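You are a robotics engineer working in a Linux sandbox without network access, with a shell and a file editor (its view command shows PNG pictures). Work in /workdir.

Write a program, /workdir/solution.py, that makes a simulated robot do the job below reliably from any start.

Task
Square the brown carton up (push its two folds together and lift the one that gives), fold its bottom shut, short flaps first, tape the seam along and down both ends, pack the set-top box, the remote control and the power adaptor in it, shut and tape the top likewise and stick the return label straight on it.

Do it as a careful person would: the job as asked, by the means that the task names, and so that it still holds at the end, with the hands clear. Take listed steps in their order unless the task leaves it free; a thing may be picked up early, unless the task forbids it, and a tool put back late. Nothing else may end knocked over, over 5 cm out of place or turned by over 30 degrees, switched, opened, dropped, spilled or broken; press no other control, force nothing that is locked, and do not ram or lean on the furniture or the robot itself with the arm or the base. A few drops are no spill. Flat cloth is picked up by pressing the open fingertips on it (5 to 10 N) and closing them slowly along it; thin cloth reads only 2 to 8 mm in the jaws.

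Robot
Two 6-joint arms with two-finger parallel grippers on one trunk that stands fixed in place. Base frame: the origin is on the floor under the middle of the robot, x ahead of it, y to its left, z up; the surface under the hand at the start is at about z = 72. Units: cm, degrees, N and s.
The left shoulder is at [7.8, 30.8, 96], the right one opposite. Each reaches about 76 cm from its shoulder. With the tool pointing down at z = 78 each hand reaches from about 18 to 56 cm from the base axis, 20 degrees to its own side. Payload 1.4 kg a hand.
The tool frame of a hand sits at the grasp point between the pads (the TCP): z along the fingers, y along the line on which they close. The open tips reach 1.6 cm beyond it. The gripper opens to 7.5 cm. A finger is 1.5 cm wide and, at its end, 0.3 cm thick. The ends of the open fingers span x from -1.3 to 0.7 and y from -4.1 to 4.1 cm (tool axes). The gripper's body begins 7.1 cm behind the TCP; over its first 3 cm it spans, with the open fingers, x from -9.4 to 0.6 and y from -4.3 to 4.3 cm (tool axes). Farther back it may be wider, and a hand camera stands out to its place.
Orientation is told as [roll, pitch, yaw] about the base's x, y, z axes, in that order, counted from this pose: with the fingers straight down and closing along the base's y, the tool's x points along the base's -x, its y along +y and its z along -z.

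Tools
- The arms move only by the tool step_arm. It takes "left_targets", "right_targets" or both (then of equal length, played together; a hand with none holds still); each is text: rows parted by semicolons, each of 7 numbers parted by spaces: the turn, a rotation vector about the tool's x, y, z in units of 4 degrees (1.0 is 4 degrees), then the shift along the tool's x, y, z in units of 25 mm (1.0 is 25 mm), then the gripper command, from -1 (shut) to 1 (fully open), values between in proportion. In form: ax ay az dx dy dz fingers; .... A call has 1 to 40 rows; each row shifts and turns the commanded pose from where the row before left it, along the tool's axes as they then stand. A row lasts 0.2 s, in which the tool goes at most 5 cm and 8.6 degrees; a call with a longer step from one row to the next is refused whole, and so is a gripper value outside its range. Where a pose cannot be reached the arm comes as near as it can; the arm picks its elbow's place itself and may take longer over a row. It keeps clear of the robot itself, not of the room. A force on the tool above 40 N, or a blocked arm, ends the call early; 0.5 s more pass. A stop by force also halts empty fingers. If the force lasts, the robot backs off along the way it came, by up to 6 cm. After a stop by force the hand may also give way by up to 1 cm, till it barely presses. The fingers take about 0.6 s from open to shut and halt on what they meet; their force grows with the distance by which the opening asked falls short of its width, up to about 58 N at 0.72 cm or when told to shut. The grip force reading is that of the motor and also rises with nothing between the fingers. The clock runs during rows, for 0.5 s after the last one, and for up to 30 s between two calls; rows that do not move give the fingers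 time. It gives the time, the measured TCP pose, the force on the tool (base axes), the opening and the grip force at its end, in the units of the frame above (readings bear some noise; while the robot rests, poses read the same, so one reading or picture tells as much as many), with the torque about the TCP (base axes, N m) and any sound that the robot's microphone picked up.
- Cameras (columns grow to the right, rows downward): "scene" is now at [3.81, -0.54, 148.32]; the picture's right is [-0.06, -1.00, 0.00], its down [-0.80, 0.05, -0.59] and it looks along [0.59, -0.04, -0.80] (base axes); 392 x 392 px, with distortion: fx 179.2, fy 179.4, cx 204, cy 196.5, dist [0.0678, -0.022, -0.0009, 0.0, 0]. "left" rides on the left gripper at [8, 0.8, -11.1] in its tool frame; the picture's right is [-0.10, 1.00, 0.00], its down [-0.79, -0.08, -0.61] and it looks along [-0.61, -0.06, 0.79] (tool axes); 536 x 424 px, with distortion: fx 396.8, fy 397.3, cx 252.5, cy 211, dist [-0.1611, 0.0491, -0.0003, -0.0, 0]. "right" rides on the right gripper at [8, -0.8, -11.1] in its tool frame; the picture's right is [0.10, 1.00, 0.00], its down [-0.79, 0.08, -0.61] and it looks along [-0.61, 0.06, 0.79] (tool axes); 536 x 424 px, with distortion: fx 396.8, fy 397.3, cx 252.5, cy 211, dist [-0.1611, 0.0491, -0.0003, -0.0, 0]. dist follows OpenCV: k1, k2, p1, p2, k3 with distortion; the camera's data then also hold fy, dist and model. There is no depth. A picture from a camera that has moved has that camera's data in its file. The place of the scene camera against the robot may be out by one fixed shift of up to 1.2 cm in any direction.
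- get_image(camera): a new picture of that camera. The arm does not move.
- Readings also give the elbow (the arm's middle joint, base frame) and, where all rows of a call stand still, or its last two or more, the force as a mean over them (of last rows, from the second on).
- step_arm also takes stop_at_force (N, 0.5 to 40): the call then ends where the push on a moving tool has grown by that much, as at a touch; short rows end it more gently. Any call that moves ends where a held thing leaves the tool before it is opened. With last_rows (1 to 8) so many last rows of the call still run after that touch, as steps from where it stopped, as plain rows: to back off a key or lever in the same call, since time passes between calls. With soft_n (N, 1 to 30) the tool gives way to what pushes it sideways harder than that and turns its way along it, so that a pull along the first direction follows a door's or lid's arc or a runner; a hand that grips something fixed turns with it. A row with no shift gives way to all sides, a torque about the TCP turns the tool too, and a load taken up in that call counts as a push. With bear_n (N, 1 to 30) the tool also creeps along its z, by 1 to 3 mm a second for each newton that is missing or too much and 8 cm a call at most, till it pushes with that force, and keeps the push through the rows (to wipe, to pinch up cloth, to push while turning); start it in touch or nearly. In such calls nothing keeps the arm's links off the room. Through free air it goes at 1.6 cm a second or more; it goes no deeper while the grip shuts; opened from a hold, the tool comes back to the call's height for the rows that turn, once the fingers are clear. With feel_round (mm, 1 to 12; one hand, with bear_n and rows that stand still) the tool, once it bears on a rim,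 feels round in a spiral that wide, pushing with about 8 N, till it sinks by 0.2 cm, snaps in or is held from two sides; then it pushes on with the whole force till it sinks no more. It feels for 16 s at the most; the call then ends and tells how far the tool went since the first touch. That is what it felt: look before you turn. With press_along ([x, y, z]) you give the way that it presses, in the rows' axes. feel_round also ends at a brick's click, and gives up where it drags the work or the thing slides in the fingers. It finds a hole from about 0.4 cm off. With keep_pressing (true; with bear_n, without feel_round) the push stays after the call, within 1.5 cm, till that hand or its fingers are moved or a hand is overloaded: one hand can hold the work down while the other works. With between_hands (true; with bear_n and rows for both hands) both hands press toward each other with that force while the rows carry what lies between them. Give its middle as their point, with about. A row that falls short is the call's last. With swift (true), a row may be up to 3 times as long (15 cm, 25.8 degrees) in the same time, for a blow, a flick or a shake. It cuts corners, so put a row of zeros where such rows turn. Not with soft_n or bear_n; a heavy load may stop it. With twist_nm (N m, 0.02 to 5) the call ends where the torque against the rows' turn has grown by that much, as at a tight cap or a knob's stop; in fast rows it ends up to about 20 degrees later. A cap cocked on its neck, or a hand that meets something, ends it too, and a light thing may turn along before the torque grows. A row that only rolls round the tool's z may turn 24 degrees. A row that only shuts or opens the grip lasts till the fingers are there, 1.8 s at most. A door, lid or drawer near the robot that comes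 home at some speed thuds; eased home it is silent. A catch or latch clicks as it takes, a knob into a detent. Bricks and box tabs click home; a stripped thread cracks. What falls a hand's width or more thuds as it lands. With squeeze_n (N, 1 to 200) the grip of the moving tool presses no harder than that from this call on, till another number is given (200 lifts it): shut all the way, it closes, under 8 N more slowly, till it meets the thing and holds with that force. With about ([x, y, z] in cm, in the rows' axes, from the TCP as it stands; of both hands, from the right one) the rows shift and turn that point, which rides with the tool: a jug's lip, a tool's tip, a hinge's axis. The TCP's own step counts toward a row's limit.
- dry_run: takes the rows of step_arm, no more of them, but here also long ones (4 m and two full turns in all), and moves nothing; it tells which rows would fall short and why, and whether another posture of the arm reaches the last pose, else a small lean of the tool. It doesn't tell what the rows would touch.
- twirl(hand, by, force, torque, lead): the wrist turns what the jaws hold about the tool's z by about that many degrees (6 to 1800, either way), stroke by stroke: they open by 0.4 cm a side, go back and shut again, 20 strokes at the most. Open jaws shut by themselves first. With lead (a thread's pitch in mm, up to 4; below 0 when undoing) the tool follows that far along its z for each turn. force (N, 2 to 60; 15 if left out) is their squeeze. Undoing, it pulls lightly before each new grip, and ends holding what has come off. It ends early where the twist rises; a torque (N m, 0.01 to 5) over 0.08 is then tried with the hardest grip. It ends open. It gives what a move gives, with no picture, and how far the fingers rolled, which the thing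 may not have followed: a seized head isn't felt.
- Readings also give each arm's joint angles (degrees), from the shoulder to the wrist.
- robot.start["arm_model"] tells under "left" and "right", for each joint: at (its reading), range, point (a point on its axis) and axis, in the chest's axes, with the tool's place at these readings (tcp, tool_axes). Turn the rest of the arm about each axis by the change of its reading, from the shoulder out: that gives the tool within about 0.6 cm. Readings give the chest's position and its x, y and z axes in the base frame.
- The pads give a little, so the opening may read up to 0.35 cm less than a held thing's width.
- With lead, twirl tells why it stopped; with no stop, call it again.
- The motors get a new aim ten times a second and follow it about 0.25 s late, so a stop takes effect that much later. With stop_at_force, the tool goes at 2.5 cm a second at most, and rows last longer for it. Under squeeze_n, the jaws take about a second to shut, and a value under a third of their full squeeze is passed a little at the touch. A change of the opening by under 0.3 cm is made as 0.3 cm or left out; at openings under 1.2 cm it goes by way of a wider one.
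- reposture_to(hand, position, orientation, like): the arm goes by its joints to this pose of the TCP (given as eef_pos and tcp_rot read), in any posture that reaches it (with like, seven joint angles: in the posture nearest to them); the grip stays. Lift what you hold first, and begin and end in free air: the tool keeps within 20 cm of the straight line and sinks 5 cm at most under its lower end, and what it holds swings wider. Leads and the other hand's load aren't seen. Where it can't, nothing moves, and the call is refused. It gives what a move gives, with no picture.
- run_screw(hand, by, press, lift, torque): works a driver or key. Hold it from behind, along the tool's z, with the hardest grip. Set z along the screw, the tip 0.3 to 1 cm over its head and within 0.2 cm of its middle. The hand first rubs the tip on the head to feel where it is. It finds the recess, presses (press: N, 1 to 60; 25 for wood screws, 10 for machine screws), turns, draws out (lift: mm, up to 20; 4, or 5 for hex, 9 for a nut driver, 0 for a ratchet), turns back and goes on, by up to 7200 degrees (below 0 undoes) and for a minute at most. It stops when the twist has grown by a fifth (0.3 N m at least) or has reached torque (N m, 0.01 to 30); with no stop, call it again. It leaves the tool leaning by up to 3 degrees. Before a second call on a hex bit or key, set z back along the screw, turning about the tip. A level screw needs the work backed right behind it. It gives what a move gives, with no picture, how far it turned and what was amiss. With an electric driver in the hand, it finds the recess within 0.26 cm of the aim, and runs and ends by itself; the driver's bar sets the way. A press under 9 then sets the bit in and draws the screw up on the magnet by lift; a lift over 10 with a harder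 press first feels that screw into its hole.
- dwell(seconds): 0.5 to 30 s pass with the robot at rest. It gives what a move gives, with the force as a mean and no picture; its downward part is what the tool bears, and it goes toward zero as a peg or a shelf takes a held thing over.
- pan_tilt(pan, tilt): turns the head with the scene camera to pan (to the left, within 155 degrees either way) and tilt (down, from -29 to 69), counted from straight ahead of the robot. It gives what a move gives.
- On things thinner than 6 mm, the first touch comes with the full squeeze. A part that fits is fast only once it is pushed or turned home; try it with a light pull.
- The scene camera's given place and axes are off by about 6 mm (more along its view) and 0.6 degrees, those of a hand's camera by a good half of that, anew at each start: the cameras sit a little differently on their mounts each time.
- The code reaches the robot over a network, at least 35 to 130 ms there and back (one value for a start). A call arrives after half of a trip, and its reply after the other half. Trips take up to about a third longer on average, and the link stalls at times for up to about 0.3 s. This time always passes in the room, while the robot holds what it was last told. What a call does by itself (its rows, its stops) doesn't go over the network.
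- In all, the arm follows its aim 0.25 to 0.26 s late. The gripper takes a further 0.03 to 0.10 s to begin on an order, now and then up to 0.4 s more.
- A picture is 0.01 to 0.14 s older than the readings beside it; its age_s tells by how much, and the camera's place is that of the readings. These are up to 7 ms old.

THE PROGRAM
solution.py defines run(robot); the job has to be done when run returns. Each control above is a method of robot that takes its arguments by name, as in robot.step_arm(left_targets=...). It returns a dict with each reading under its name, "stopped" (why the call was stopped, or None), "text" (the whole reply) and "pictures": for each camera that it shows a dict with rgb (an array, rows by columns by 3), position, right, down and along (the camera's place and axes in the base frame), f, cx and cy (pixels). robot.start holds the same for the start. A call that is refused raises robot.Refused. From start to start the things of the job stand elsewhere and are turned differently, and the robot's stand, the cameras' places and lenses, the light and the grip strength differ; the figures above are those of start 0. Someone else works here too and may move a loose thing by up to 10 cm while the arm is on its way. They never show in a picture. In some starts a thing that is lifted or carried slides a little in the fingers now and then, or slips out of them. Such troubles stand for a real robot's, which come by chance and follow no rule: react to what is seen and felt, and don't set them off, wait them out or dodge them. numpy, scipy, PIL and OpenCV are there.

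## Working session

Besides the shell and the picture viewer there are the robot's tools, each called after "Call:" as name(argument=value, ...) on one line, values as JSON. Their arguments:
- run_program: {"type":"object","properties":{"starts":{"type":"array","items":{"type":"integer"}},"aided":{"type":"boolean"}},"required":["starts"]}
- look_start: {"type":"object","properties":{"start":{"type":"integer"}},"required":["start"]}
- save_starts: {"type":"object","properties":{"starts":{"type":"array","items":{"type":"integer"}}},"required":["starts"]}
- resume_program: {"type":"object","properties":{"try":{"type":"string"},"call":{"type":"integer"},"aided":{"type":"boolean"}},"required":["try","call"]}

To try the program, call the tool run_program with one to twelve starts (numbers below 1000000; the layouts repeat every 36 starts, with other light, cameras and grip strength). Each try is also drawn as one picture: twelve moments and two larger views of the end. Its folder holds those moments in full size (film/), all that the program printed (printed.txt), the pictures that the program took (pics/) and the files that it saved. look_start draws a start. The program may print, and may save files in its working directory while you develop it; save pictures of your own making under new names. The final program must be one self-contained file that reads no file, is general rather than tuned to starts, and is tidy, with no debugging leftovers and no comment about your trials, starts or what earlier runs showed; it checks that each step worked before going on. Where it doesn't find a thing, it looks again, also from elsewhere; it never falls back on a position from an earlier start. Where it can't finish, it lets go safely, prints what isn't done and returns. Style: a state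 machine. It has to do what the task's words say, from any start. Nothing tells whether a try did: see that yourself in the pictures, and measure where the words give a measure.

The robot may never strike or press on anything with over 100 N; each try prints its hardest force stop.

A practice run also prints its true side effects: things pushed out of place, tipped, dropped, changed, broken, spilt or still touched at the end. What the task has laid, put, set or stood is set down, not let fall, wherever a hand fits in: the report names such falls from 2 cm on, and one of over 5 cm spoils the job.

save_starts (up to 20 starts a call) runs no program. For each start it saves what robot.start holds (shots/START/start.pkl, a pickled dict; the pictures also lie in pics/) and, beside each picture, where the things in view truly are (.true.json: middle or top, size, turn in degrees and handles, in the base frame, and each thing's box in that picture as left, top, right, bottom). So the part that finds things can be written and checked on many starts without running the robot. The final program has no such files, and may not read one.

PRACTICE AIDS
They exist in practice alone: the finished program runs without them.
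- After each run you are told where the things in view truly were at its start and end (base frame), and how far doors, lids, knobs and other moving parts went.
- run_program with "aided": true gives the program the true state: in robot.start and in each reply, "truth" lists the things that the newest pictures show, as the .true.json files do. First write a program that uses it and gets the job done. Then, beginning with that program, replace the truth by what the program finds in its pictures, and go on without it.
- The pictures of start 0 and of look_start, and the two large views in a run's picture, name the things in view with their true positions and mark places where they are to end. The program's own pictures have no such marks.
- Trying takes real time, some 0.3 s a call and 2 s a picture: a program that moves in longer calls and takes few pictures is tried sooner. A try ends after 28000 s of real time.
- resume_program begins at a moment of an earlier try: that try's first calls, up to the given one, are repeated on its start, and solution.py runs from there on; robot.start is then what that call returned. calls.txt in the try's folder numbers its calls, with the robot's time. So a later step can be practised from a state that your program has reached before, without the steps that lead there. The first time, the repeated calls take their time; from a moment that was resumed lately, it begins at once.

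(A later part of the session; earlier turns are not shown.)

```bash
cd /workdir && cat src/ways.py src/moves.py
```

```text
# ---------------------------------------------------------------- the ways of the hands round the carton

class Grasp:
    """A hand's hold on a thing: the TCP's place and the tool's frame, both in the thing's own frame."""

    def __init__(self, hand, point, R):
        self.hand, self.point, self.R = hand, point, R

    def aim(self, thing, gap):
        return Aim(level(thing.at, thing.floor) + thing.R @ self.point, thing.R @ self.R, gap)

    def hover(self, thing, gap):
        return self.aim(thing, gap).but(7 * Z)

    def load(self, thing):
        aim = self.aim(thing, 0)
        return Load(placed(thing.balls(), -aim.R.T @ aim.p, aim.R.T), thing.weight, self.R.T @ (thing.middle - self.point))


def dragging_aim(thing, point, R, up=0.0, push=0.0):
    """A fingertip on the top of a thing, at a point of the thing's own frame."""
    return tip_at(level(thing.at, thing.height + 0.7 * abs(R[2, 0]) + up) + thing.R @ point, R, push=-push * Z)


def squaring_aim(hand, flat, pitch, angle, push=0.0, down=0.0):
    """A fingertip's edge on one fold of the flat carton, level with its crease, as the fold that gives rises by an angle."""
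    along, (cos, sin, _) = heading(flat.yaw), heading(angle)
    tip, chord = flat.at + (TABLE + 0.2) * Z - 18.8 * along, unit((22 + 15 * cos) * along + 15 * sin * Z)
    if hand == "left":
        lean, force = 33, push * level(chord) - (0.15 * push + 1.5) * (push > 0) * Z
    else:
        lean, force = -28, -push * chord - down * Z
        tip = tip + (22.6 + 15 * cos) * along + (0.38 + 15 * sin) * Z
    return tip_at(tip, turn(Z, flat.yaw + 90) @ turn(X, -lean) @ turn(Y, -pitch) @ DOWN, push=force)


def leaning_wall(flat):
    """The end wall of a flat carton that is bent past square."""
    return Block((-24.7, 0, TABLE + 4.2), (15, 25, 0.5), turn(Y, 34)).placed(flat.at, flat.R)


class Stage:
    """The carton on its way to a goal, which may lie a tumble ahead: its yaw, its bulk and where it is held.

    For a tumble it is held by its centre of mass, where it follows the turn of the hands. It comes down on an
    edge while moving forward, so that the table tips it the rest of the way."""

    TIPPING, SLIDING = ((0, 0.5, 0), (0, 1.0, -1.2), (0, 1.5, -0.6)), (-1.5, 2.2, -1.5, 2.2)
    TURNS, RUN_UPS = (75, 66, 66), (8, 5, 4)
    TUMBLE = ((0, 0, 0), (0.2, 0.6, 0.25), (0.45, 0.9, 0.5), (0.75, 0.9, 0.75), (1, 0.7, 1), (1, 0, 0.5), (1, -0.3, 0))

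    def __init__(self, carton, goal, k):
        bulk, point = carton.bulk()[0], self.SLIDING[carton.tumbles] * Z
        step, self.turn, tilt, lift, back = carton.towards(goal, k / 6), 0.0, 0.0, 0.0, 0.0
        if goal.tumbles > carton.tumbles:
            share, lift, back = self.TUMBLE[k] * vec(1, 1, self.RUN_UPS[carton.tumbles])
            step, self.turn, point = carton.towards(goal, share), share * self.TURNS[carton.tumbles], self.TIPPING[carton.tumbles]
            tilt = np.interp(k, (4, 5, 6), (self.turn, 0.65 * self.turn + 31.5, 90))
        R, middle = step.R @ turn(X, tilt), bulk.centre - carton.height * Z
        centre = level(step.at - back * step.away, TABLE + np.abs(R[2]) @ bulk.size / 2 - R[2] @ middle + lift)
        self.yaw, self.bulk, self.point = step.yaw, Block(middle, bulk.size).placed(centre, R), centre + R @ point


def stages(carton, goal):
    return [Stage(carton, goal, k) for k in range(len(Stage.TUMBLE))]


def clamp_aim(hand, R, stage, off=0.0, push=0.0):
    """The end of a finger's back on an end wall. R is told in the carton's frame."""
    out = SIDE[hand] * heading(stage.yaw)
    point = stage.point + (Carton.LENGTH / 2 + 0.6 * abs(R[0, 0]) + off) * out
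    return tip_at(point, turn(Z, stage.yaw) @ turn(X, stage.turn) @ R, push=-push * out)


def flap_aim(carton, k, R, angle, off=0.0, push=0.0):
    """A fingertip on the outer face of a flap, near its free edge. The hands lean apart where the short flaps come closest."""
    hinge, out, length = carton.hinge(k)
    R = turn(np.cross(Z, out), (k < 2) * np.interp(angle, (6, 36, 90, 128), (0, 11, 11, 0))) @ R
    cos, sin, _ = heading(angle)
    normal = cos * out + sin * Z
    thickness = 0.25 + 0.8 * abs(R[:, 0] @ normal) + 0.3 * abs(R[:, 1] @ normal)
    reach = length - np.interp(angle, (15, 40, 90, 120), (1.7, 1.2, 1.7, 1.4))
    point = hinge + reach * (cos * Z - sin * out) + (off + thickness) * normal
    return tip_at(point - 1.3 * (k < 2) * carton.away, R, push=-push * normal)


SHORT_FLAPS, LONG_FLAPS = {"left": 1, "right": 0}, {"left": 3, "right": 2}
SHORT_FOLD = ((6, 3), (14, 5), (24, 6), (36, 6), (50, 6), (70, 6), (90, 6), (110, 6), (128, 6), (140, 6), (148, 6))
LONG_FOLD = ((6, 4), (14, 7), (24, 8), (36, 8), (50, 8), (65, 8), (80, 8), (90, 9))


def flap_block(carton, k, angle, inward):
    """A flap, made thicker on its inner or its outer side."""
    hinge, out, length = carton.hinge(k)
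    cos, sin, _ = heading(angle)
    R = np.column_stack([cos * out + sin * Z, np.cross(Z, out), cos * Z - sin * out])
    return Block(hinge + R @ (-1 if inward else 0.7, 0, length / 2), (2, carton.WIDTH if k < 2 else carton.LENGTH, length), R)


TAIL = 0.3
TAPE_START = ((-15, TAIL, -10, 0, 0), (-12.6, TAIL, -10, 1, 0), (-12.4, TAIL, -10, 5, 0))
TAPE_UP = ((-12.4, TAIL, -10, 5.5, 0), (-12.4, 4.2, -10, 5, 0), (-12.4, 4.9, -10, 2.5, 0), (-12.3, 6.5, -10, 1, 0), (-10.7, 6.7, -9, 0, 0),
           (-10.3, 6.1, -8, 0, 2), (-10.2, 6.1, -8, 0, 6))
TAPE_ON = ((-10.2, 6.1, -8, 0, 7), (1, 6.1, 0, 0, 7))
TAPE_DOWN = ((7, 6.1, 14, 0, 7), (9.5, 6.1, 48, 0, 6.5), (10.6, 6.1, 49, 0, 5), (13.6, 6.1, 49, 0, 3), (13.6, 3.6, 49, 0, 0),
             (12.4, 3.4, 49, -2, 0), (12.4, 3.4, 49, -4.5, 0))
TAPE_OFF = ((13.5, 0.5, 32, 0, 0), (15.5, 1, 34, 0, 0), (15.5, 9, 30, 0, 0), (4, 10.5, 10, 0, 0), (-8, 10.5, -5, 0, 0))


def roller_aim(carton, along, up, lean, forward=0.0, down=0.0):
    """The hand that has the gun's roller at a point from the carton's middle, the handle leant along the seam."""
    cos, sin, _ = heading(lean)
    gun = np.column_stack([-cos * Z - sin * carton.along, sin * Z - cos * carton.along, -carton.away])
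    grip, R = gun @ (Gun.HANDLE - Gun.ROLLER), gun @ Gun.TAPING
    return Aim(carton.centre + along * carton.along + up * Z + grip, R, 0.0, forward * carton.along - down * Z, -R.T @ grip)


def straddle_aim(carton, R, up, push=0.0):
    """Open fingers on both long flaps, by the end of the seam."""
    return tip_at(carton.rim + (6.8 - 0.05 * push) * carton.along + up * Z, R, np.interp(up, (0.7, 3.4), (4.8, 6.8)), -push * Z)


def steady_aim(carton, R, up, push=0.0):
    """A fingertip on the far flap, out of the gun's way."""
    return tip_at(carton.rim + 6 * carton.along + 5.8 * carton.away + (0.4 + up) * Z, R, push=-push * Z)


def pinch_frame(side, slant, pitch):
    """One finger above a label and one below, in the label's frame."""
    return turn(Y, pitch) @ turn(Z, slant) @ axes(X, side * Y)


def peeling_aim(feeder, R, back, gap=0.0):
    way = unit(R[:, 2] * (1, 0, 1))
    return tip_at(feeder.point(Label.PINCH - 0.6 * abs(R[0, 0]) * X - back * way), feeder.R @ R, gap)


def label_place(carton, across):
    """Where the label goes: lengthwise on the middle of a long flap."""
    return Label(carton.at + across * carton.away, carton.yaw + 180).but(floor=carton.rim[2], height=carton.rim[2], known=True)


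def laying_aim(label, R, up, gap=0.0, back=0.0):
    """The fingers that hold the label's one end so high over its place, while its other end stays put."""
    free = 5 - Label.PINCH[0]
    return tip_at(label.point((5 - math.sqrt(free ** 2 - min(up, 4.2) ** 2) - back) * X + up * Z), label.R @ R, gap)


def dab_aim(label, R, along, across=0.0, up=0.0, push=0.0):
    return tip_at(label.point(vec(along, across, up + 0.7 * abs(R[2, 0]))), R, push=-push * Z)


def dabs(label, R, rows, columns):
    """The aims of a fingertip that presses on each spot of a grid in turn."""
    return [dab_aim(label, R, along, across, up, push) for along in rows for across in columns
            for up, push in ((1.2, 0), (0, 0), (0, 6), (0, 6), (0, 0), (1.2, 0))]


def packed(item, carton, along, across, floor, yaw):
    return item.but(at=carton.at + along * carton.along + across * carton.away, yaw=carton.yaw + yaw, floor=floor)


def packing_way(grasp, place, carton, lean, gap=0.0):
    """The hand's way down the middle of the open carton and then aside to an item's place, leant off the far flap."""
    last = grasp.aim(place, gap)
    last = tip_at(last.tip + math.sin(math.radians(lean)) * place.width / 2 * Z, turn(carton.along, -lean) @ last.R, gap)
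    across = (place.at - carton.at) @ carton.away
    top = carton.rim[2] + carton.LONG_FLAP + 1.5 - place.floor
    middle = -(across - 0.2 * lean) * carton.away
    return [last.but(middle + top * Z), last.but(middle + 6 * Z), last.but(4 * Z), last]


def carton_walls(carton):
    """The four walls of the upright carton, each with its open flap. The long flaps yield a little."""
    blocks = []
    for k in range(4):
        hinge, out, length = carton.hinge(k)
        thickness, width, aside = (3.3, carton.WIDTH, 1.5) if k < 2 else (0.3, carton.LENGTH, 0.9)
        middle = hinge + (length - carton.DEPTH) / 2 * Z + aside * out
        blocks.append(Block(middle, (thickness, width, length + carton.DEPTH), turn(Z, bearing(out))))
    return blocks


# ---------------------------------------------------------------- handling things

class Handler(Planner):
    """The moves that the steps are made of."""

    def go(self, ways, **options):
        if not self.arms.move(ways, **options):
            raise Trouble("an arm was stopped")

    def through(self, stops, **options):
        """Moves through a list of stops, each with an aim for the same hands."""
        self.go({hand: [stop[hand] for stop in stops] for hand in stops[0]}, **options)

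    def holding(self, hand):
        return hand in self.held and abs(self.arms.opening(hand) - self.held[hand][0].width) < 0.8

    def pick(self, thing, grasp):
        arms, hand, gap = self.arms, grasp.hand, min(WIDEST, thing.width + 3)
        self.rest(OTHER[hand])
        self.come_to(thing, {hand: grasp.hover(thing, gap)})
        self.go({hand: grasp.aim(thing, gap).but(3.5 * Z)}, speed=2)
        self.look_closely(thing, hand)
        self.go({hand: grasp.aim(thing, gap).but(3.2 * Z)})
        self.go({hand: grasp.aim(thing, gap)}, speed=1)
        arms.settle(hand, tries=1)
        arms.grip(hand, 0)
        self.held[hand] = (thing, grasp)
        if not self.holding(hand):
            raise Trouble(f"the {thing.name} was missed")
        arms.load[hand] = grasp.load(thing)
        self.go({hand: grasp.hover(thing, 0)}, speed=1.5)
        self.check_hold(hand)

    def check_hold(self, hand):
        if not self.holding(hand):
            raise Trouble(f"the {self.held[hand][0].name} has slipped out")

    def release(self, hand, place, gap):
        """Opens the hand on a thing that has come to stand at a place."""
        thing, _ = self.held.pop(hand)
        vars(thing).update(vars(place))
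        self.arms.load[hand] = Load()
        self.arms.grip(hand, gap)

    def put(self, hand, place):
        arms, (thing, grasp) = self.arms, self.held[hand]
        arms.travel({hand: grasp.hover(place, 0)}, self.obstacles())
        self.check_hold(hand)
        self.go({hand: grasp.aim(place, 0).but(2 * Z)}, speed=2)
        arms.settle(hand)
        self.go({hand: grasp.aim(place, 0).but(-0.3 * Z)}, speed=0.6)
        self.release(hand, place, min(WIDEST, thing.width + 3))
        self.go({hand: grasp.hover(place, None)}, speed=2)

    def direct_grasp(self, thing, wanted):
        grasp, spare = best_of(wanted, lambda grasp: [self.grasp_room(grasp, thing, thing)], 1.0)
        return grasp if spare > 0.15 else None

    def move_over(self, thing, grasp, place):
        self.pick(thing, grasp)
        self.put(grasp.hand, place)
        self.rest()
        self.locate(thing, self.views())

    def relay(self, thing, wanted, ideal):
        """Sets a thing where one of the wanted grasps can take it, or draws it nearer if no hand can pinch it."""
        plan = self.plan_relay(thing, wanted, ideal)
        if plan is not None:
            self.move_over(thing, *plan)
        elif isinstance(thing, Item):
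            self.draw_near(thing)
        else:
            raise Trouble(f"the {thing.name} is out of reach")

    def take(self, thing, wanted, ideal):
        """Takes a thing with one of the wanted grasps, after moving it to where that can be done; tells the hand."""
        for _ in range(4):
            grasp = self.direct_grasp(thing, wanted)
            if grasp is not None:
                self.pick(thing, grasp)
                return grasp.hand
            self.relay(thing, wanted, ideal)
        raise Trouble(f"the {thing.name} cannot be taken")

    def drag(self, thing, goal, points, push):
        """Slides a thing over the table under the fingertips."""
        frames, spare = self.plan_drag(thing, goal, points)
        if spare < -0.3:
            raise Trouble(f"the {thing.name} is out of reach")

        def stop(share, up=0.0, push=0.0):
            return {hand: dragging_aim(thing.towards(goal, share), points[hand], frames[hand], up, push) for hand in points}

        self.come_to(thing, stop(0, 5))
        self.through([stop(0, 1), stop(0, 0, push)], speed=1, hold=1)
        self.through([stop(share, 0, push) for share in np.linspace(0.2, 1, 5)], speed=1, hold=2)
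        self.through([stop(1), stop(1, 5)], speed=1.5)
        vars(thing).update(at=goal.at, yaw=goal.yaw)

    def draw_near(self, item):
        """Drags an item to the nearest place where a hand can pinch it."""
        grasps = [Grasp(hand, point, R) for point, R in item.holds() for hand in SIDE if abs(R[2, 1]) < 0.05]

        def spares(option):
            place, hand = option
            yield 0.5 + min(self.space(item, item.towards(place, share)) + 2 * (share < 0.3) for share in np.linspace(0.1, 1, 10))
            yield max(self.grasp_room(grasp, item, place) for grasp in grasps)
            yield self.plan_drag(item, place, {hand: 0 * X})[1]

        places = self.places(item, np.arange(26, 66, 3), np.arange(-60, 28, 3), [item.yaw], lambda place: norm(place.at - item.at), 2)
        (place, hand), _ = best_of(((place, hand) for place in places if norm(place.at - item.at) > 3 for hand in SIDE), spares, 1.0)
        self.rest(OTHER[hand])
        self.drag(item, place, {hand: 0.5 * item.R.T @ unit(item.at - place.at)}, 4)
        self.rest()
        self.locate(item, self.views())

    def lead(self, goal):
        """Holds the carton between the fingertips by its end walls and leads it to a goal."""
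        arms, carton = self.arms, self.carton
        frames, spare = self.plan_clamp(carton, goal)
        if spare < -0.8:
            raise Trouble("the carton is out of reach")

        def stop(stage, off=0.0, push=0.0, up=0.0):
            return {hand: clamp_aim(hand, frames[hand], stage, off, push).but(up * Z) for hand in SIDE}

        def check_span():
            if abs(norm(arms.now("left").tip - arms.now("right").tip) - Carton.LENGTH) > 1.8:
                self.go({hand: arms.now(hand).slack(3 * SIDE[hand] * carton.along, 0) for hand in SIDE}, speed=1.5)
                raise Trouble("the carton is not between the fingers")

        self.come_to(carton, stop(Stage(carton, goal, 0), 3.2, up=2))
        way, push = stages(carton, goal), 7 if carton.taped or goal.tumbles > carton.tumbles else 4
        self.go(stop(way[0], 2), speed=2)
        arms.settle(*SIDE)
        self.through([stop(way[0]), stop(way[0], push=push)], speed=0.7, hold=2)
        for part in (way[1:4], way[4:]):
            check_span()
            self.through([stop(stage, push=push) for stage in part], speed=1.5, spin=4, hold=2 * (part[-1] is way[-1]))
        self.through([stop(way[-1]), stop(way[-1], 2.5), stop(way[-1], 3.2, up=2)], speed=1.5)
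        vars(carton).update(at=goal.at, yaw=goal.yaw)
        self.rest()

    def clear_area(self, place):
        """Moves an item that is in the way of a place for the carton; tells whether there was one that could be moved."""
        self.reserved = [Block(block.centre, block.size + 4, block.R) for block in place.blocks()]
        try:
            for item in self.items:
                if item.floor == TABLE and clearance(item.balls(), place.blocks()) < 1.8:
                    for hands in (["right"], SIDE):
                        plan = self.plan_relay(item, [Grasp(hand, *hold) for hold in item.holds(12) for hand in hands], item.at)
                        if plan is not None:
                            self.move_over(item, *plan)
                            return True
            return False
        finally:
            self.reserved = []

    def make_ready(self, yaws, spare):
        """Slides the carton to a place where the next step has room, unless it stands at one."""
        now = spare(self.carton)
        while now < 0.4:
            goal, then = self.plan_station(self.carton, yaws, spare)
            if then < 0.45 and self.clear_area(self.carton.but(at=STATION - 2 * Y, yaw=yaws[0])):
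                now = spare(self.carton)
                continue
            if then > now + 0.2:
                self.lead(goal)
                self.look_round()
            return

    def fold(self, flaps, way):
        """Bends two flaps in from outside and holds them till the creases have set; tells how far both went."""
        arms, carton = self.arms, self.carton
        frames, spare = self.plan_folding(carton, flaps)
        if spare < -1:
            raise Trouble("the flaps are out of reach")

        def stop(angle, off=0.0, push=0.0, up=0.0):
            return {hand: flap_aim(carton, k, frames[hand], angle, off, push and push + extra[hand]).but(up * Z) for hand, k in flaps.items()}

        extra, passed = dict.fromkeys(SIDE, 0.0), [0]
        self.come_to(carton, stop(0, 2.5, up=3))
        self.go(stop(0, 1.8), speed=2)
        arms.settle(*SIDE)
        self.go(stop(0), speed=1)
        for angle, push in way:
            if not arms.move(stop(angle, push=push), speed=1) or any(arms.lag(hand) > 1.8 and extra[hand] > 4 for hand in SIDE):
                break
            passed.append(angle)
            extra = {hand: float(np.clip(extra[hand] + 2.5 * arms.lag(hand), 0, 5)) for hand in SIDE}
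        else:
            arms.dwell(20)
            if max(map(arms.lag, SIDE)) > 1.5:
                passed.pop()
        back = [stop(angle - 4) for angle in passed[::-1] if angle >= 75] or [stop(passed[-1], 0.5)]
        self.through(back + [stop(min(75, passed[-1]), up=4), stop(0, 2.5, up=3)], speed=1.5)
        carton.flaps, carton.skew = carton.flaps.copy(), 0.0
        carton.flaps[list(flaps.values())] = np.clip(0.68 * (passed[-1] - 13), carton.flaps[list(flaps.values())], 88)
        self.rest()
        return passed[-1]

    def let_go(self):
        """Backs both hands off, sets down what they hold and brings them to rest."""
        arms = self.arms
        for hand in SIDE:
            arms.resync(hand)
            if hand in self.held and not self.holding(hand):
                del self.held[hand]
                arms.load[hand] = Load()
                arms.grip(hand, WIDEST)
            aim = arms.aim[hand]
            ways = [aim.but(7 * unit(Z - share * aim.R[:, 2])) for share in (1, 0, 5)] + [aim.but(3 * Z), aim]
            arms.move({hand: best_of(ways, lambda way: [room(hand, way, self.obstacles())], 1.0)[0]}, speed=1.5)
        for hand in list(self.held):
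            self.put(hand, self.held[hand][0])
        self.rest()
```

```bash
cd /workdir && cat src/body.py src/plans.py src/arms.py
```

```text
# ---------------------------------------------------------------- room for the arms

def finger_balls():
    depth = np.arange(0, 7.4, 1.2)
    back, thick = np.interp(depth, (0, 5.5, 7.3), (-1.2, -4.5, -9)), np.interp(depth, (0, 2, 7), (0.3, 0.7, 3))
    return np.array([(x, y, 1.6 - d, 0) for d, b, t in zip(depth, back, thick)
                     for x in np.linspace(b, 0.7, round((0.7 - b) / 2) + 1) for y in (0, t)])


FINGER = finger_balls()
PALM = Block.between((-9.4, -5, -10), (0.6, 5, -7.1)).balls(3.0)
HAND_BODY = np.r_[PALM, Block.between((6.7, -2, -12.6), (9.5, 2, -9.8)).balls(3.0),
                  np.linspace((-4.4, 0, -13, 3.8), (-4.4, 0, -17, 3.8), 2), np.linspace((0, 0, -16, 0.5), (6, 0, -12.5, 0.5), 4)]
LINK_RADIUS = 4.2
LINK_SHARES = np.r_[np.linspace(*np.eye(5)[:2], 5)[2:], np.linspace(*np.eye(5)[2:4], 6), np.eye(5)[4:]]
LEVERS = np.radians((55, 55, 42, 24, 20, 12))
STAND = Block.between((-30, -50, 0), (16.5, 50, 85.5))
TRUNK = [Block((0, y, 96), (27, 17, 30)) for y in (-30, 30)] + [Block((0, 0, 120), (12, 14, 80))]
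TABLE_TOP = Block.between((-200, -200, 0), (200, 200, TABLE))
NOTHING = np.zeros((0, 4))


@functools.lru_cache(64)
def hand_outline(gap, skip):
    finger = FINGER[FINGER[:, 2] <= 1.6 - skip] + (0, gap / 2, 0, 0)
    return np.concatenate([finger, finger * (1, -1, 1, 1), HAND_BODY])


def hand_balls(aim, skip=0.0, held=NOTHING):
    """Outline of a hand and of what it holds, without the last centimetres of its fingers."""
    return placed(np.concatenate([hand_outline(round(aim.gap or 0.0, 1), skip), held]), aim.p, aim.R)


def link_balls(hand, q):
    return np.column_stack([LINK_SHARES @ arm_joints(hand, q), np.full(len(LINK_SHARES), LINK_RADIUS)])


def arm_balls(hand, aim, held=NOTHING):
    return np.concatenate([hand_balls(aim, held=held), link_balls(hand, solve_arm(hand, aim.p, aim.R)[0])])


def room(hand, aim, blocks, touched=(), held=NOTHING, other=None, ease=5.0):
    """What a pose has to spare: from the joints' limits (ease degrees count as a centimetre), from things,
    from the other arm and, beyond the fingertips, from what they touch."""
    q, reach = solve_arm(hand, aim.p, aim.R)
    spare = min(reach / ease - 0.4, 2.5)
    if spare < -0.4:
        return spare - 3
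    own, links = hand_balls(aim, held=held), link_balls(hand, q)
    whole = np.concatenate([own, links])
    spare = min(spare, clearance(own, TRUNK), clearance(whole, [STAND, *blocks]) - 0.3)
    if spare > -1 and len(touched):
        balls = np.concatenate([hand_balls(aim, 2.0), links])
        scale = 8 / np.minimum(np.abs((balls[:, :3] - aim.tip) @ aim.R[:, 2]) + (balls[:, 3] > 0) * 8 + 0.1, 8)
        spare = min(spare, (gaps(balls, touched) * scale).min())
    if spare > -1 and other is not None:
        spare = min(spare, apart(whole, other) - 1.5)
    return float(spare)


def postures(hand, point, tilts=range(0, 76, 8), rolls=(0, 45, -45, 90, -90)):
    """Tool frames for a hand at a point: every lean of the fingers, with a few rolls about them."""
    back = unit(level(shoulder(hand) - point))
    upright = axes(-Z, back)
    for tilt in tilts:
        for way in np.arange(0, 360, max(12, 500 / (tilt + 1))):
            leaning = turn(turn(Z, way) @ np.cross(Z, back), tilt) @ upright
            for roll in rolls:
                yield leaning @ turn(Z, roll)


def rest_aim(hand):
    """Beside the table, out of the head camera's sight."""
    return Aim(*arm_pose(hand, vec(-48, 8, 98, 72, 90, 0)))


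def find_way(hand, start, goal, spare):
    """Joint angles to swing through from one aim to another; spare(aim) tells the room at a pose."""
    ends = [solve_arm(hand, aim.p, aim.R)[0] for aim in (start, goal)]
    tight = [spare(start), spare(goal)]

    def free(q):
        aim = Aim(*arm_pose(hand, q), start.gap)
        need = min(1.8, *(s - 0.3 + 0.06 * np.abs(q - end) @ LEVERS for s, end in zip(tight, ends)))
        return spare(aim) >= need

    def passable(a, b):
        count = math.ceil(np.abs(a - b) @ LEVERS / 3.5) + 1
        return all(free(a + (b - a) * k / count) for k in sorted(range(1, count), key=lambda k: -(k & -k)))

    if passable(*ends):
        return ends[1:]
    rest = rest_aim(hand)
    seeds = ends + [solve_arm(hand, rest.p, rest.R)[0]]
    for aim in (start, goal):
        ways = [away * way for away in (5, 11) for way in (Z, -aim.R[:, 2], unit(Z - aim.R[:, 2]))] + [20 * Z, 28 * Z]
        seeds += [solve_arm(hand, aim.p + way, aim.R)[0] for way in ways]
    for q, lift in itertools.product(ends, (5, 30)):
        seeds += [vec(q[0], lift, 85 - lift, 70, *q[4:]), vec(q[0], lift, 85 - lift, 70, 90, q[5] / 2)]
    nodes, known, rng = ends + [q for q in seeds[2:] if free(q)], {}, np.random.default_rng(0)
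    for spread in (8, 14, 22, 30, 12, 40):
        guesses = rng.dirichlet(np.full(len(seeds), 0.15), 45) @ seeds + rng.normal(0, spread, (45, 6)) - (0, spread, 0, 0, 0, 0)
        nodes += [q for q in guesses if free(q)]
        cost = cdist(nodes * LEVERS, nodes * LEVERS) + 6
        for (i, j), good in known.items():
            cost[i, j] = cost[j, i] = cost[i, j] * good
        for _ in range(70):
            before, path = dijkstra(cost, indices=0, return_predecessors=True)[1], [1]
            while path[0] > 0:
                path.insert(0, before[path[0]])
            if path[0] < 0:
                break
            for i, j in zip(path, path[1:]):
                if (i, j) not in known:
                    known[i, j] = passable(nodes[i], nodes[j])
                if not known[i, j]:
                    cost[i, j] = cost[j, i] = 0
                    break
            else:
                return [nodes[i] for i in path[1:]]
    raise Trouble(f"no free way for the {hand} arm")


def arm_parts(hand, aim):
    """The fingers, the palm, the rest of the hand and the links, each a group of balls with a convex outline."""
    balls, n = hand_balls(aim), len(FINGER)
    links = np.r_[[(*shoulder(hand), 5.0)], link_balls(hand, solve_arm(hand, aim.p, aim.R)[0])]
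    return np.split(balls, (n, 2 * n, 2 * n + len(PALM))) + [links[k:k + 2] for k in range(len(links) - 1)]


# ---------------------------------------------------------------- choosing places and postures

STATION = vec(45, -15, 0)


class Planner(Bench):
    """Chooses places for the things and postures for the hands; each plan ends with the room that it leaves."""

    def frames(self, options, trials, blocks, enough=1.2):
        """For each hand the first tool frame with enough room, else the best.

        trials(hand, R) lists the aims of a move, each with the blocks that the fingertips touch then."""
        chosen, stands, least = {}, itertools.repeat(None), np.inf
        for hand, frames in options.items():
            chosen[hand], spare = best_of(frames, lambda R: (room(hand, aim, blocks, touched, other=other)
                                                             for (aim, touched), other in zip(trials(hand, R), stands)), enough)
            stands, least = [arm_balls(hand, aim) for aim, _ in trials(hand, chosen[hand])], min(least, spare)
        return chosen, least

    def space(self, thing, place):
        """How far a thing would stay from the others at a place."""
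        return clearance(place.balls(), [STAND, *self.reserved, *self.others(thing)])

    def places(self, thing, xs, ys, yaws, cost, gap, real=None):
        """The free ones of some places for a thing, the cheapest first."""
        places = sorted((thing.but(at=vec(x, y, 0), yaw=yaw) for x in xs for y in ys for yaw in yaws), key=cost)
        return (place for place in places if self.table.inside(place.at) > place.footing and self.space(real or thing, place) >= gap)

    def plan_squaring(self, flat):
        """The pitches of the hands that square a flat carton up."""
        blocks, along = self.obstacles(self.carton)[1:], heading(flat.yaw)

        def spares(hand, pitch):
            stops = ((2, 1.3, 0), (2, 0, 0), (2, 1.3, 5), *([(2, 13.5, 6)] if hand == "left" else [(70, 0, 0), (100, 0, 0), (146, 0, 0)]))
            for angle, off, up in stops:
                aim = squaring_aim(hand, flat, pitch, angle).but(up * Z - SIDE[hand] * off * along)
                yield min(room(hand, aim, blocks), hand_balls(aim, 3)[:, 2].min() - TABLE + 0.5, margin(hand, aim) / 10 - 0.5)

        found = {hand: best_of((10, 20, 30, 0), lambda pitch: spares(hand, pitch), 2.0) for hand in SIDE}
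        return {hand: pitch for hand, (pitch, _) in found.items()}, min(clearance(leaning_wall(flat).balls(), blocks), *(s for _, s in found.values()))

    def plan_drag(self, thing, goal, points):
        """points tells where each hand presses on the thing."""
        def trials(hand, R):
            for share, up in ((0, 0), (1, 0), (0.5, 0), (0, 5), (1, 5)):
                yield dragging_aim(thing.towards(goal, share), points[hand], R, up), [Block.between((0, -200, 0), (200, 200, thing.height))]

        options = {hand: postures(hand, thing.at, range(8, 76, 8), (0, 45, -45)) for hand in points}
        return self.frames(options, trials, self.obstacles(thing)[1:])

    def plan_clamp(self, carton, goal):
        """The frames of the hands that lead the carton to a goal."""
        way, tipping = stages(carton, goal), goal.tumbles > carton.tumbles
        height = 25 if tipping else carton.bulk()[0].size[2]

        def trials(hand, R):
            for k, off, up in [(k, 0.3, 0) for k in (-1, 0, 2, 4)] + [(k, 3, up) for k in (0, -1) for up in (0, 2)]:
                slab = Block(level(way[k].point, TABLE + height / 2), (Carton.LENGTH, 40, height), turn(Z, way[k].yaw))
                yield clamp_aim(hand, R, way[k], off).but(up * Z), [slab]

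        def options(hand):
            pitches = (60, 55, 65, 50, 70, 45) if tipping else (10, 0, 20, 30, 40, -10, -20, 50, 60, 70)
            steep = [(pitch, lean, 45) for lean in (24, 17, 10, 3) for pitch in (30, 45, 15) if not tipping]
            for pitch, lean, roll in [*itertools.product(pitches, (40, 46, 35, 31), [0]), *steep]:
                yield turn(X, -pitch) @ axes(leaning(SIDE[hand] * X, lean), Y) @ turn(Z, SIDE[hand] * roll)

        frames, spare = self.frames({hand: options(hand) for hand in SIDE}, trials, self.obstacles(self.carton))
        return frames, min(spare, *(clearance(stage.bulk.balls(4), [STAND, *self.others(self.carton)]) + 0.5 for stage in way[2:]))

    def plan_folding(self, carton, flaps):
        """flaps tells which hand folds which flap."""
        def trials(hand, R):
            k = flaps[hand]
            hinge, out, _ = carton.hinge(k)
            wall = Block(hinge - 6.2 * Z - out, (2, carton.WIDTH if k < 2 else carton.LENGTH, 10), turn(Z, bearing(out)))
            standing = [flap_block(carton, j, -8, False) for j in (2, 3) if k < 2]
            for angle in (140 if k < 2 else 92, 0, 45, 80):
                yield flap_aim(carton, k, R, angle), [flap_block(carton, k, angle, True), wall, *standing]
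            yield flap_aim(carton, k, R, 0, 2.5).but(3 * Z), [flap_block(carton, k, 0, True), *standing]

        def frames(hand, k):
            hinge, out, _ = carton.hinge(k)
            if k < 2:
                return [axes(leaning(out, lean, -carton.away, pitch), -carton.away) for pitch in (19, 15, 24, 29) for lean in (9, 5, 14)]
            return [R for R in postures(hand, hinge, range(20, 70, 7), (0, 30, -30, 60, -60, 90, -90)) if -0.85 < R[:, 2] @ out / -R[2, 2] < -0.3]

        return self.frames({hand: frames(hand, k) for hand, k in flaps.items()}, trials, self.obstacles(self.carton), 0.7 if flaps is SHORT_FLAPS else 1.2)

    def plan_taping(self, carton):
        """The left hand's frames while it straddles the seam and while it steadies the carton.

        The robot refuses commands that bring the right palm near the left arm's links, so these are kept well apart."""
        blocks, body = self.obstacles(self.carton, self.gun), [carton.body()]
        gun = Grasp("right", *next(self.gun.holds())).load(self.gun)
        first, second = ([roller_aim(carton, *row) for row in rows] for rows in ((TAPE_START[0], *TAPE_UP[::2], *TAPE_ON), TAPE_DOWN + TAPE_OFF))
        gun_room = min(min(room("right", aim, blocks, held=gun.balls), room("right", aim, body)) for aim in first + second)
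        if gun_room < -1:
            return None, None, gun_room
        start, middle, *stands = (arm_balls("right", aim, gun.balls) for aim in (first[0], first[-1], *second[::2]))
        palms = np.concatenate([placed(HAND_BODY, *arm_pose("right", commanded_angles("right", aim, gun))) for aim in second[1:len(TAPE_DOWN)]])

        def straddling(R):
            for up, stand in ((0.5, middle), (7, start), (4, middle)):
                yield room("left", straddle_aim(carton, R, up), blocks, body, other=stand)

        def steadying(R):
            for stand in stands:
                yield room("left", steady_aim(carton, R, 0.3), blocks, body, other=stand)
            yield 0.5 * apart(palms, link_balls("left", commanded_angles("left", steady_aim(carton, R, 0, 16)))) - 4.3

        options = [axes(leaning(carton.along, pitch, carton.away, side), carton.along) for side in (0, 8, -8) for pitch in (42, 50, 58)]
        straddle, straddle_room = best_of(options, straddling, 1.0)
        steady, steady_room = best_of(postures("left", carton.rim, range(36, 76, 8), (0, 30, -30, 60, -60, 90, -90)), steadying, 1.2)
        return straddle, steady, min(gun_room, straddle_room, steady_room)

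    def plan_labelling(self, carton):
        """The left hand's frames for peeling and for laying, the label's place across the carton, the right hand's frame."""
        blocks, body = self.obstacles(self.carton), [carton.body()]
        round_feeder = self.obstacles(self.carton, self.feeder) + body

        def left_room(option):
            slant, peeling, side, laying, across = option
            for back, gap in ((9.5, 0), (0, 2.5), (5, 2.5)):
                yield room("left", peeling_aim(self.feeder, pinch_frame(side, slant, peeling), back, gap), round_feeder)
            for up, back in ((0.6, 0), (7, 0), (3, 5)):
                yield room("left", laying_aim(label_place(carton, across), pinch_frame(side, slant, laying), up, 0, back), blocks, body)

        options = itertools.product((0, -20, -40), (15, 22, 8, 30), (1, -1), (28, 34), (-3.7, 3.7))
        (slant, peeling, side, laying, across), first = best_of(options, left_room, 0.8)
        label, laying = label_place(carton, across), pinch_frame(side, slant, laying)
        left = arm_balls("left", laying_aim(label, laying, 1))
        pressing, second = best_of(postures("right", carton.rim, range(8, 50, 8), (0, 45, -45) if first > 0 else (0,)),
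                                   lambda R: (room("right", dab_aim(label, R, along, 0, up), blocks, body, other=other)
                                              for along, up, other in ((0.5, 0, left), (-4.5, 0, None), (4.5, 0, left), (6, 6, left))), 1.0)
        return pinch_frame(side, slant, peeling), laying, across, pressing, min(first, second)

    def home_room(self, carton):
        """The room for laying the gun back where it was, beside the carton."""
        blocks, home = self.obstacles(self.carton, self.gun)[1:] + carton.blocks(), self.gun_home
        return min(clearance(home.balls(), carton.blocks()) - 1.5,
                   max(room("right", Grasp("right", *hold).aim(home, 5), blocks) for hold in home.holds()))

    def grasp_room(self, grasp, thing, place):
        """The room for a hand that takes a thing at a place, or leaves it there."""
        blocks, gap = self.obstacles(thing)[1:], min(WIDEST, thing.width + 3)
        spare = room(grasp.hand, grasp.aim(place, gap), blocks, [TABLE_TOP] * (thing is self.gun))
        return spare if spare < 0 else min(spare, room(grasp.hand, grasp.hover(place, gap), blocks))

    def plan_relay(self, thing, wanted, ideal):
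        """A grasp that reaches a thing, and a place from which one of the wanted grasps can then take it."""
        firsts = [grasp for grasp in (Grasp(hand, *hold) for hold in thing.holds() for hand in SIDE) if self.grasp_room(grasp, thing, thing) > 0.3]
        for gap, spare in ((4, 1.2), (2, 0.6), (1, 0.3)) * bool(firsts):
            for place in self.places(thing, np.arange(max(26, self.table.front + 4.5), 70, 3), np.arange(-72, 12, 2), range(-180, 180, 15),
                                     lambda place: norm((place.at - ideal) * (0.5, 1, 0)) + abs(wrap(place.yaw - thing.yaw)) / 8, gap):
                if any(self.grasp_room(grasp, thing, place) > spare for grasp in wanted):
                    for grasp in firsts:
                        if self.grasp_room(grasp, thing, place) > spare / 2:
                            return grasp, place
        return None

    def plan_packing(self, item, grasp, carton):
        """The item's place in the carton and the hand's lean there."""
        across, up, yaw, lean = item.berth
        shifts = (0, 0.6, -0.6) if up else (0, 1, -1, 1.8, -1.8)
        places = [packed(item, carton, along, across, TABLE + 0.7 + up, yaw + flip) for along in shifts for flip in (0, 180)]
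        blocks = self.obstacles(self.carton, item)[1:] + carton_walls(carton)
        place, spare = best_of(places, lambda place: (room(grasp.hand, aim, blocks) for aim in packing_way(grasp, place, carton, lean)[::-1]), 0.9)
        return place, lean, spare

    def packing_grasps(self, item, carton):
        """The grasps with which an item can be lowered into the carton."""
        grasps = [Grasp(hand, *hold) for hold in item.holds(12) for hand in SIDE]
        spares = [self.plan_packing(item, grasp, carton)[2] for grasp in grasps]
        return [grasp for grasp, spare in zip(grasps, spares) if spare > min(0.3, max(spares) - 0.3)], max(spares)

    def plan_station(self, carton, yaws, spare):
        """A place near the middle of the work area where a step has room and to which the carton can be led."""
        def cost(place):
            return norm(place.at - STATION) + abs(place.yaw - yaws[0]) / 3

        def spares(place):
            yield spare(place)
            yield self.plan_clamp(self.carton, place)[1]

        places = itertools.islice(self.places(carton, np.arange(39, 56, 2), np.arange(-35, -6, 2), yaws, cost, 0.8, self.carton), 250)
        return best_of(places, spares, 0.7)


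# ---------------------------------------------------------------- moving the arms

STIFFNESS = vec(78, 78, 78, 10, 10, 10)
FRICTION_LAG = vec(0.25, 0.7, 0.5, 0.45, 0.45, 0.4)
SAFE_LOW, SAFE_HIGH = LIMITS[:, 0] + vec(1, 1, 16, 0.7, 3, 1), LIMITS[:, 1] - vec(1, 1, 1, 0.7, 3, 1)
WIDEST = 7.5


class Load:
    """What a hand holds, in its tool frame: outline, weight and centre of mass."""

    def __init__(self, balls=NOTHING, weight=0.0, middle=TIP):
        self.balls, self.weight, self.middle = balls, weight, middle


def bend(hand, q, aim, load):
    """How far the joints' command has to lie beyond their angles for an aim's push and a load."""
    torque = np.cross(aim.R @ aim.at, aim.push) + np.cross(aim.R @ load.middle, load.weight * Z)
    wrench = 0.01 * np.r_[np.degrees(aim.push + load.weight * Z), torque]
    return np.degrees(jacobian(hand, q).T @ wrench / STIFFNESS)


def commanded_angles(hand, aim, load=Load()):
    q = solve_arm(hand, aim.p, aim.R)[0]
    return q + bend(hand, q, aim, load)


class Arms:
    """Moves the soft arms: makes up for the joints' offsets and friction, and bends the command for a wanted push."""

    def __init__(self, robot):
        self.robot, self.reply, self.heard = robot, robot.start, ""
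        self.offset = {hand: np.zeros(6) for hand in SIDE}
        self.trim = {hand: np.zeros(6) for hand in SIDE}
        self.load = {hand: Load() for hand in SIDE}
        self.gap = {hand: min(WIDEST, self.opening(hand)) for hand in SIDE}
        self.sent, self.aim, self.lead, self.last_q = {}, {}, {}, {}
        for hand in SIDE:
            self.resync(hand)

    def reading(self, hand):
        R = Rotation.from_euler("xyz", self.reply[hand + "_tcp_rot"], degrees=True).as_matrix() @ DOWN
        return vec(*self.reply[hand + "_eef_pos"]), R

    def angles(self, hand):
        return solve_arm(hand, *self.reading(hand))[0] + self.offset[hand]

    def now(self, hand):
        return Aim(*arm_pose(hand, self.angles(hand)), self.opening(hand), at=self.aim[hand].at if hand in self.aim else TIP)

    def opening(self, hand):
        return float(self.reply[hand + "_opening"])

    def lag(self, hand):
        """How far a pushing hand has stayed short of its aim."""
        return float((self.aim[hand].point - self.now(hand).point) @ unit(self.aim[hand].push))

    def balls(self, hand):
        return arm_balls(hand, self.now(hand), self.load[hand].balls)

    def resync(self, hand):
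        """Takes up the measured pose as the one to go on from."""
        self.sent[hand], self.aim[hand] = self.reading(hand), self.now(hand).but(gap=self.gap[hand])
        self.last_q[hand], self.lead[hand] = self.angles(hand), np.zeros(6)

    def command(self, hand, aim):
        q = np.clip(solve_arm(hand, aim.p, aim.R)[0], SAFE_LOW - 3, SAFE_HIGH + 3)
        self.lead[hand] = np.clip(self.lead[hand] + 2.0 * (q - self.last_q[hand]), -FRICTION_LAG, FRICTION_LAG)
        self.last_q[hand] = q
        q = q + bend(hand, q, aim, self.load[hand]) - self.offset[hand] + self.lead[hand] + self.trim[hand]
        return arm_pose(hand, np.clip(q, SAFE_LOW, SAFE_HIGH))

    def play(self, steps, slack=3.0, **options):
        """Runs equally long lists of aims; False if the robot stopped early or ended far short of them."""
        rows = {hand: [] for hand in steps}
        for aims in zip(*steps.values()):
            goal = {hand: self.command(hand, aim) for hand, aim in zip(steps, aims)}
            parts = max(math.ceil(max(norm(p - self.sent[hand][0]) / 4.8, norm(rotvec(self.sent[hand][1].T @ R)) / 8.3, 0.1))
                        for hand, (p, R) in goal.items())
            for hand, aim in zip(steps, aims):
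                (p0, R0), (p, R) = self.sent[hand], goal[hand]
                if aim.gap is not None:
                    self.gap[hand] = aim.gap
                spin = rotvec(R0.T @ R) / parts
                for k in range(parts):
                    shift = (R0 @ from_rotvec(spin * k)).T @ (p - p0) / parts
                    rows[hand].append(" ".join("%.5f" % v for v in (*spin / 4, *shift / 2.5, 2 * self.gap[hand] / WIDEST - 1)))
                self.sent[hand], self.aim[hand] = (p, R), aim.but(gap=self.gap[hand])
        for first in range(0, len(next(iter(rows.values()))), 40):
            targets = {hand + "_targets": "; ".join(r[first:first + 40]) for hand, r in rows.items()}
            self.reply = self.robot.step_arm(**targets, **options)
            self.heard += "".join(line for line in self.reply["text"].splitlines() if "heard" in line)
            if self.reply["stopped"] or "out of reach" in self.reply["text"]:
                for hand in steps:
                    self.resync(hand)
                if self.reply["stopped"] or any(norm(self.aim[hand].p - s[-1].p) > slack for hand, s in steps.items()):
                    return False
                return slack <= 1 or self.play({hand: s[-1:] for hand, s in steps.items()}, 1.0)
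        return True

    def move(self, ways, speed=3.0, spin=7.0, hold=0, **options):
        """Straight moves through one or more aims for each hand; speed and spin are those of one row."""
        ways = {hand: way if isinstance(way, list) else [way] for hand, way in ways.items()}
        steps, before = {hand: [] for hand in ways}, dict(self.aim)
        for aims in zip(*ways.values()):
            count = max(math.ceil(max(norm(aim.p - before[hand].p) / speed, norm(rotvec(before[hand].R.T @ aim.R)) / spin,
                                      norm(aim.push - before[hand].push) / 3.0, 0.1)) for hand, aim in zip(ways, aims))
            for hand, aim in zip(ways, aims):
                steps[hand] += [before[hand].towards(aim, k / count) for k in range(1, count + 1)]
                before[hand] = aim
        return self.play({hand: s + s[-1:] * hold for hand, s in steps.items()}, **options)

    def swing_steps(self, hand, way, goal, speed=4.0):
        """The aims of a move by the joints, with a short halt at each corner."""
        steps, q0 = [], self.last_q[hand]
        for q1 in way:
            poses = [arm_pose(hand, q0 + (q1 - q0) * k / 8) for k in range(9)]
            count = math.ceil(8 / speed * max(max(norm(p1 - p0), norm(rotvec(R0.T @ R1)) / 1.9, 0.01)
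                                              for (p0, R0), (p1, R1) in zip(poses, poses[1:])))
            steps += [Aim(*arm_pose(hand, q0 + (q1 - q0) * min(k / count, 1))) for k in range(1, count + 2)]
            q0 = q1
        return steps[:-1] + [goal]

    def settle(self, *hands, tolerance=0.2, tries=3):
        """Corrects what is left between the aims and the measured poses, in free air."""
        for _ in range(tries):
            off = [hand for hand in hands if norm(self.now(hand).point - self.aim[hand].point) > tolerance]
            if not off:
                return
            for hand in off:
                error = np.clip(self.last_q[hand] - self.angles(hand), -3, 3)
                wanted = np.where(np.abs(error) > 0.12, np.sign(error) * FRICTION_LAG, self.lead[hand])
                turned = np.abs(wanted - self.lead[hand]) > FRICTION_LAG
                self.trim[hand] = np.clip(self.trim[hand] + np.where(turned, 0.6, 0.9) * error, -4, 4)
                self.lead[hand] = np.where(turned, 0.6 * wanted, self.lead[hand])
            self.play({hand: [self.aim[hand]] for hand in off})

    def grip(self, hand, gap, **options):
        return self.play({hand: [self.aim[hand].but(gap=gap)] * 4}, **options)

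    def dwell(self, seconds):
        self.reply = self.robot.dwell(seconds=seconds)

    def travel(self, goals, blocks):
        """Swings the hands to their aims, round the blocks and round each other."""
        stands = {hand: self.balls(hand) for hand in SIDE}
        steps = {}
        for hand, goal in goals.items():
            held, other = self.load[hand].balls, stands[OTHER[hand]]
            start = self.aim[hand].but(gap=self.opening(hand))
            way = find_way(hand, start, goal.but(gap=start.gap), lambda aim: room(hand, aim, blocks, held=held, other=other, ease=1.5))
            steps[hand] = self.swing_steps(hand, way, goal)
            stands[hand] = arm_balls(hand, goal, held)
        longest = max(map(len, steps.values()))
        together = {hand: s + s[-1:] * (longest - len(s)) for hand, s in steps.items()}
        if len(steps) == 2 and all(apart(*(arm_balls(hand, together[hand][k], self.load[hand].balls) for hand in SIDE)) > 5
                                   for k in range(0, longest, 2)):
            arrived = self.play(together)
        else:
            arrived = all(self.play({hand: s}) for hand, s in steps.items())
        if not arrived:
            raise Trouble("an arm was stopped on its way")
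```

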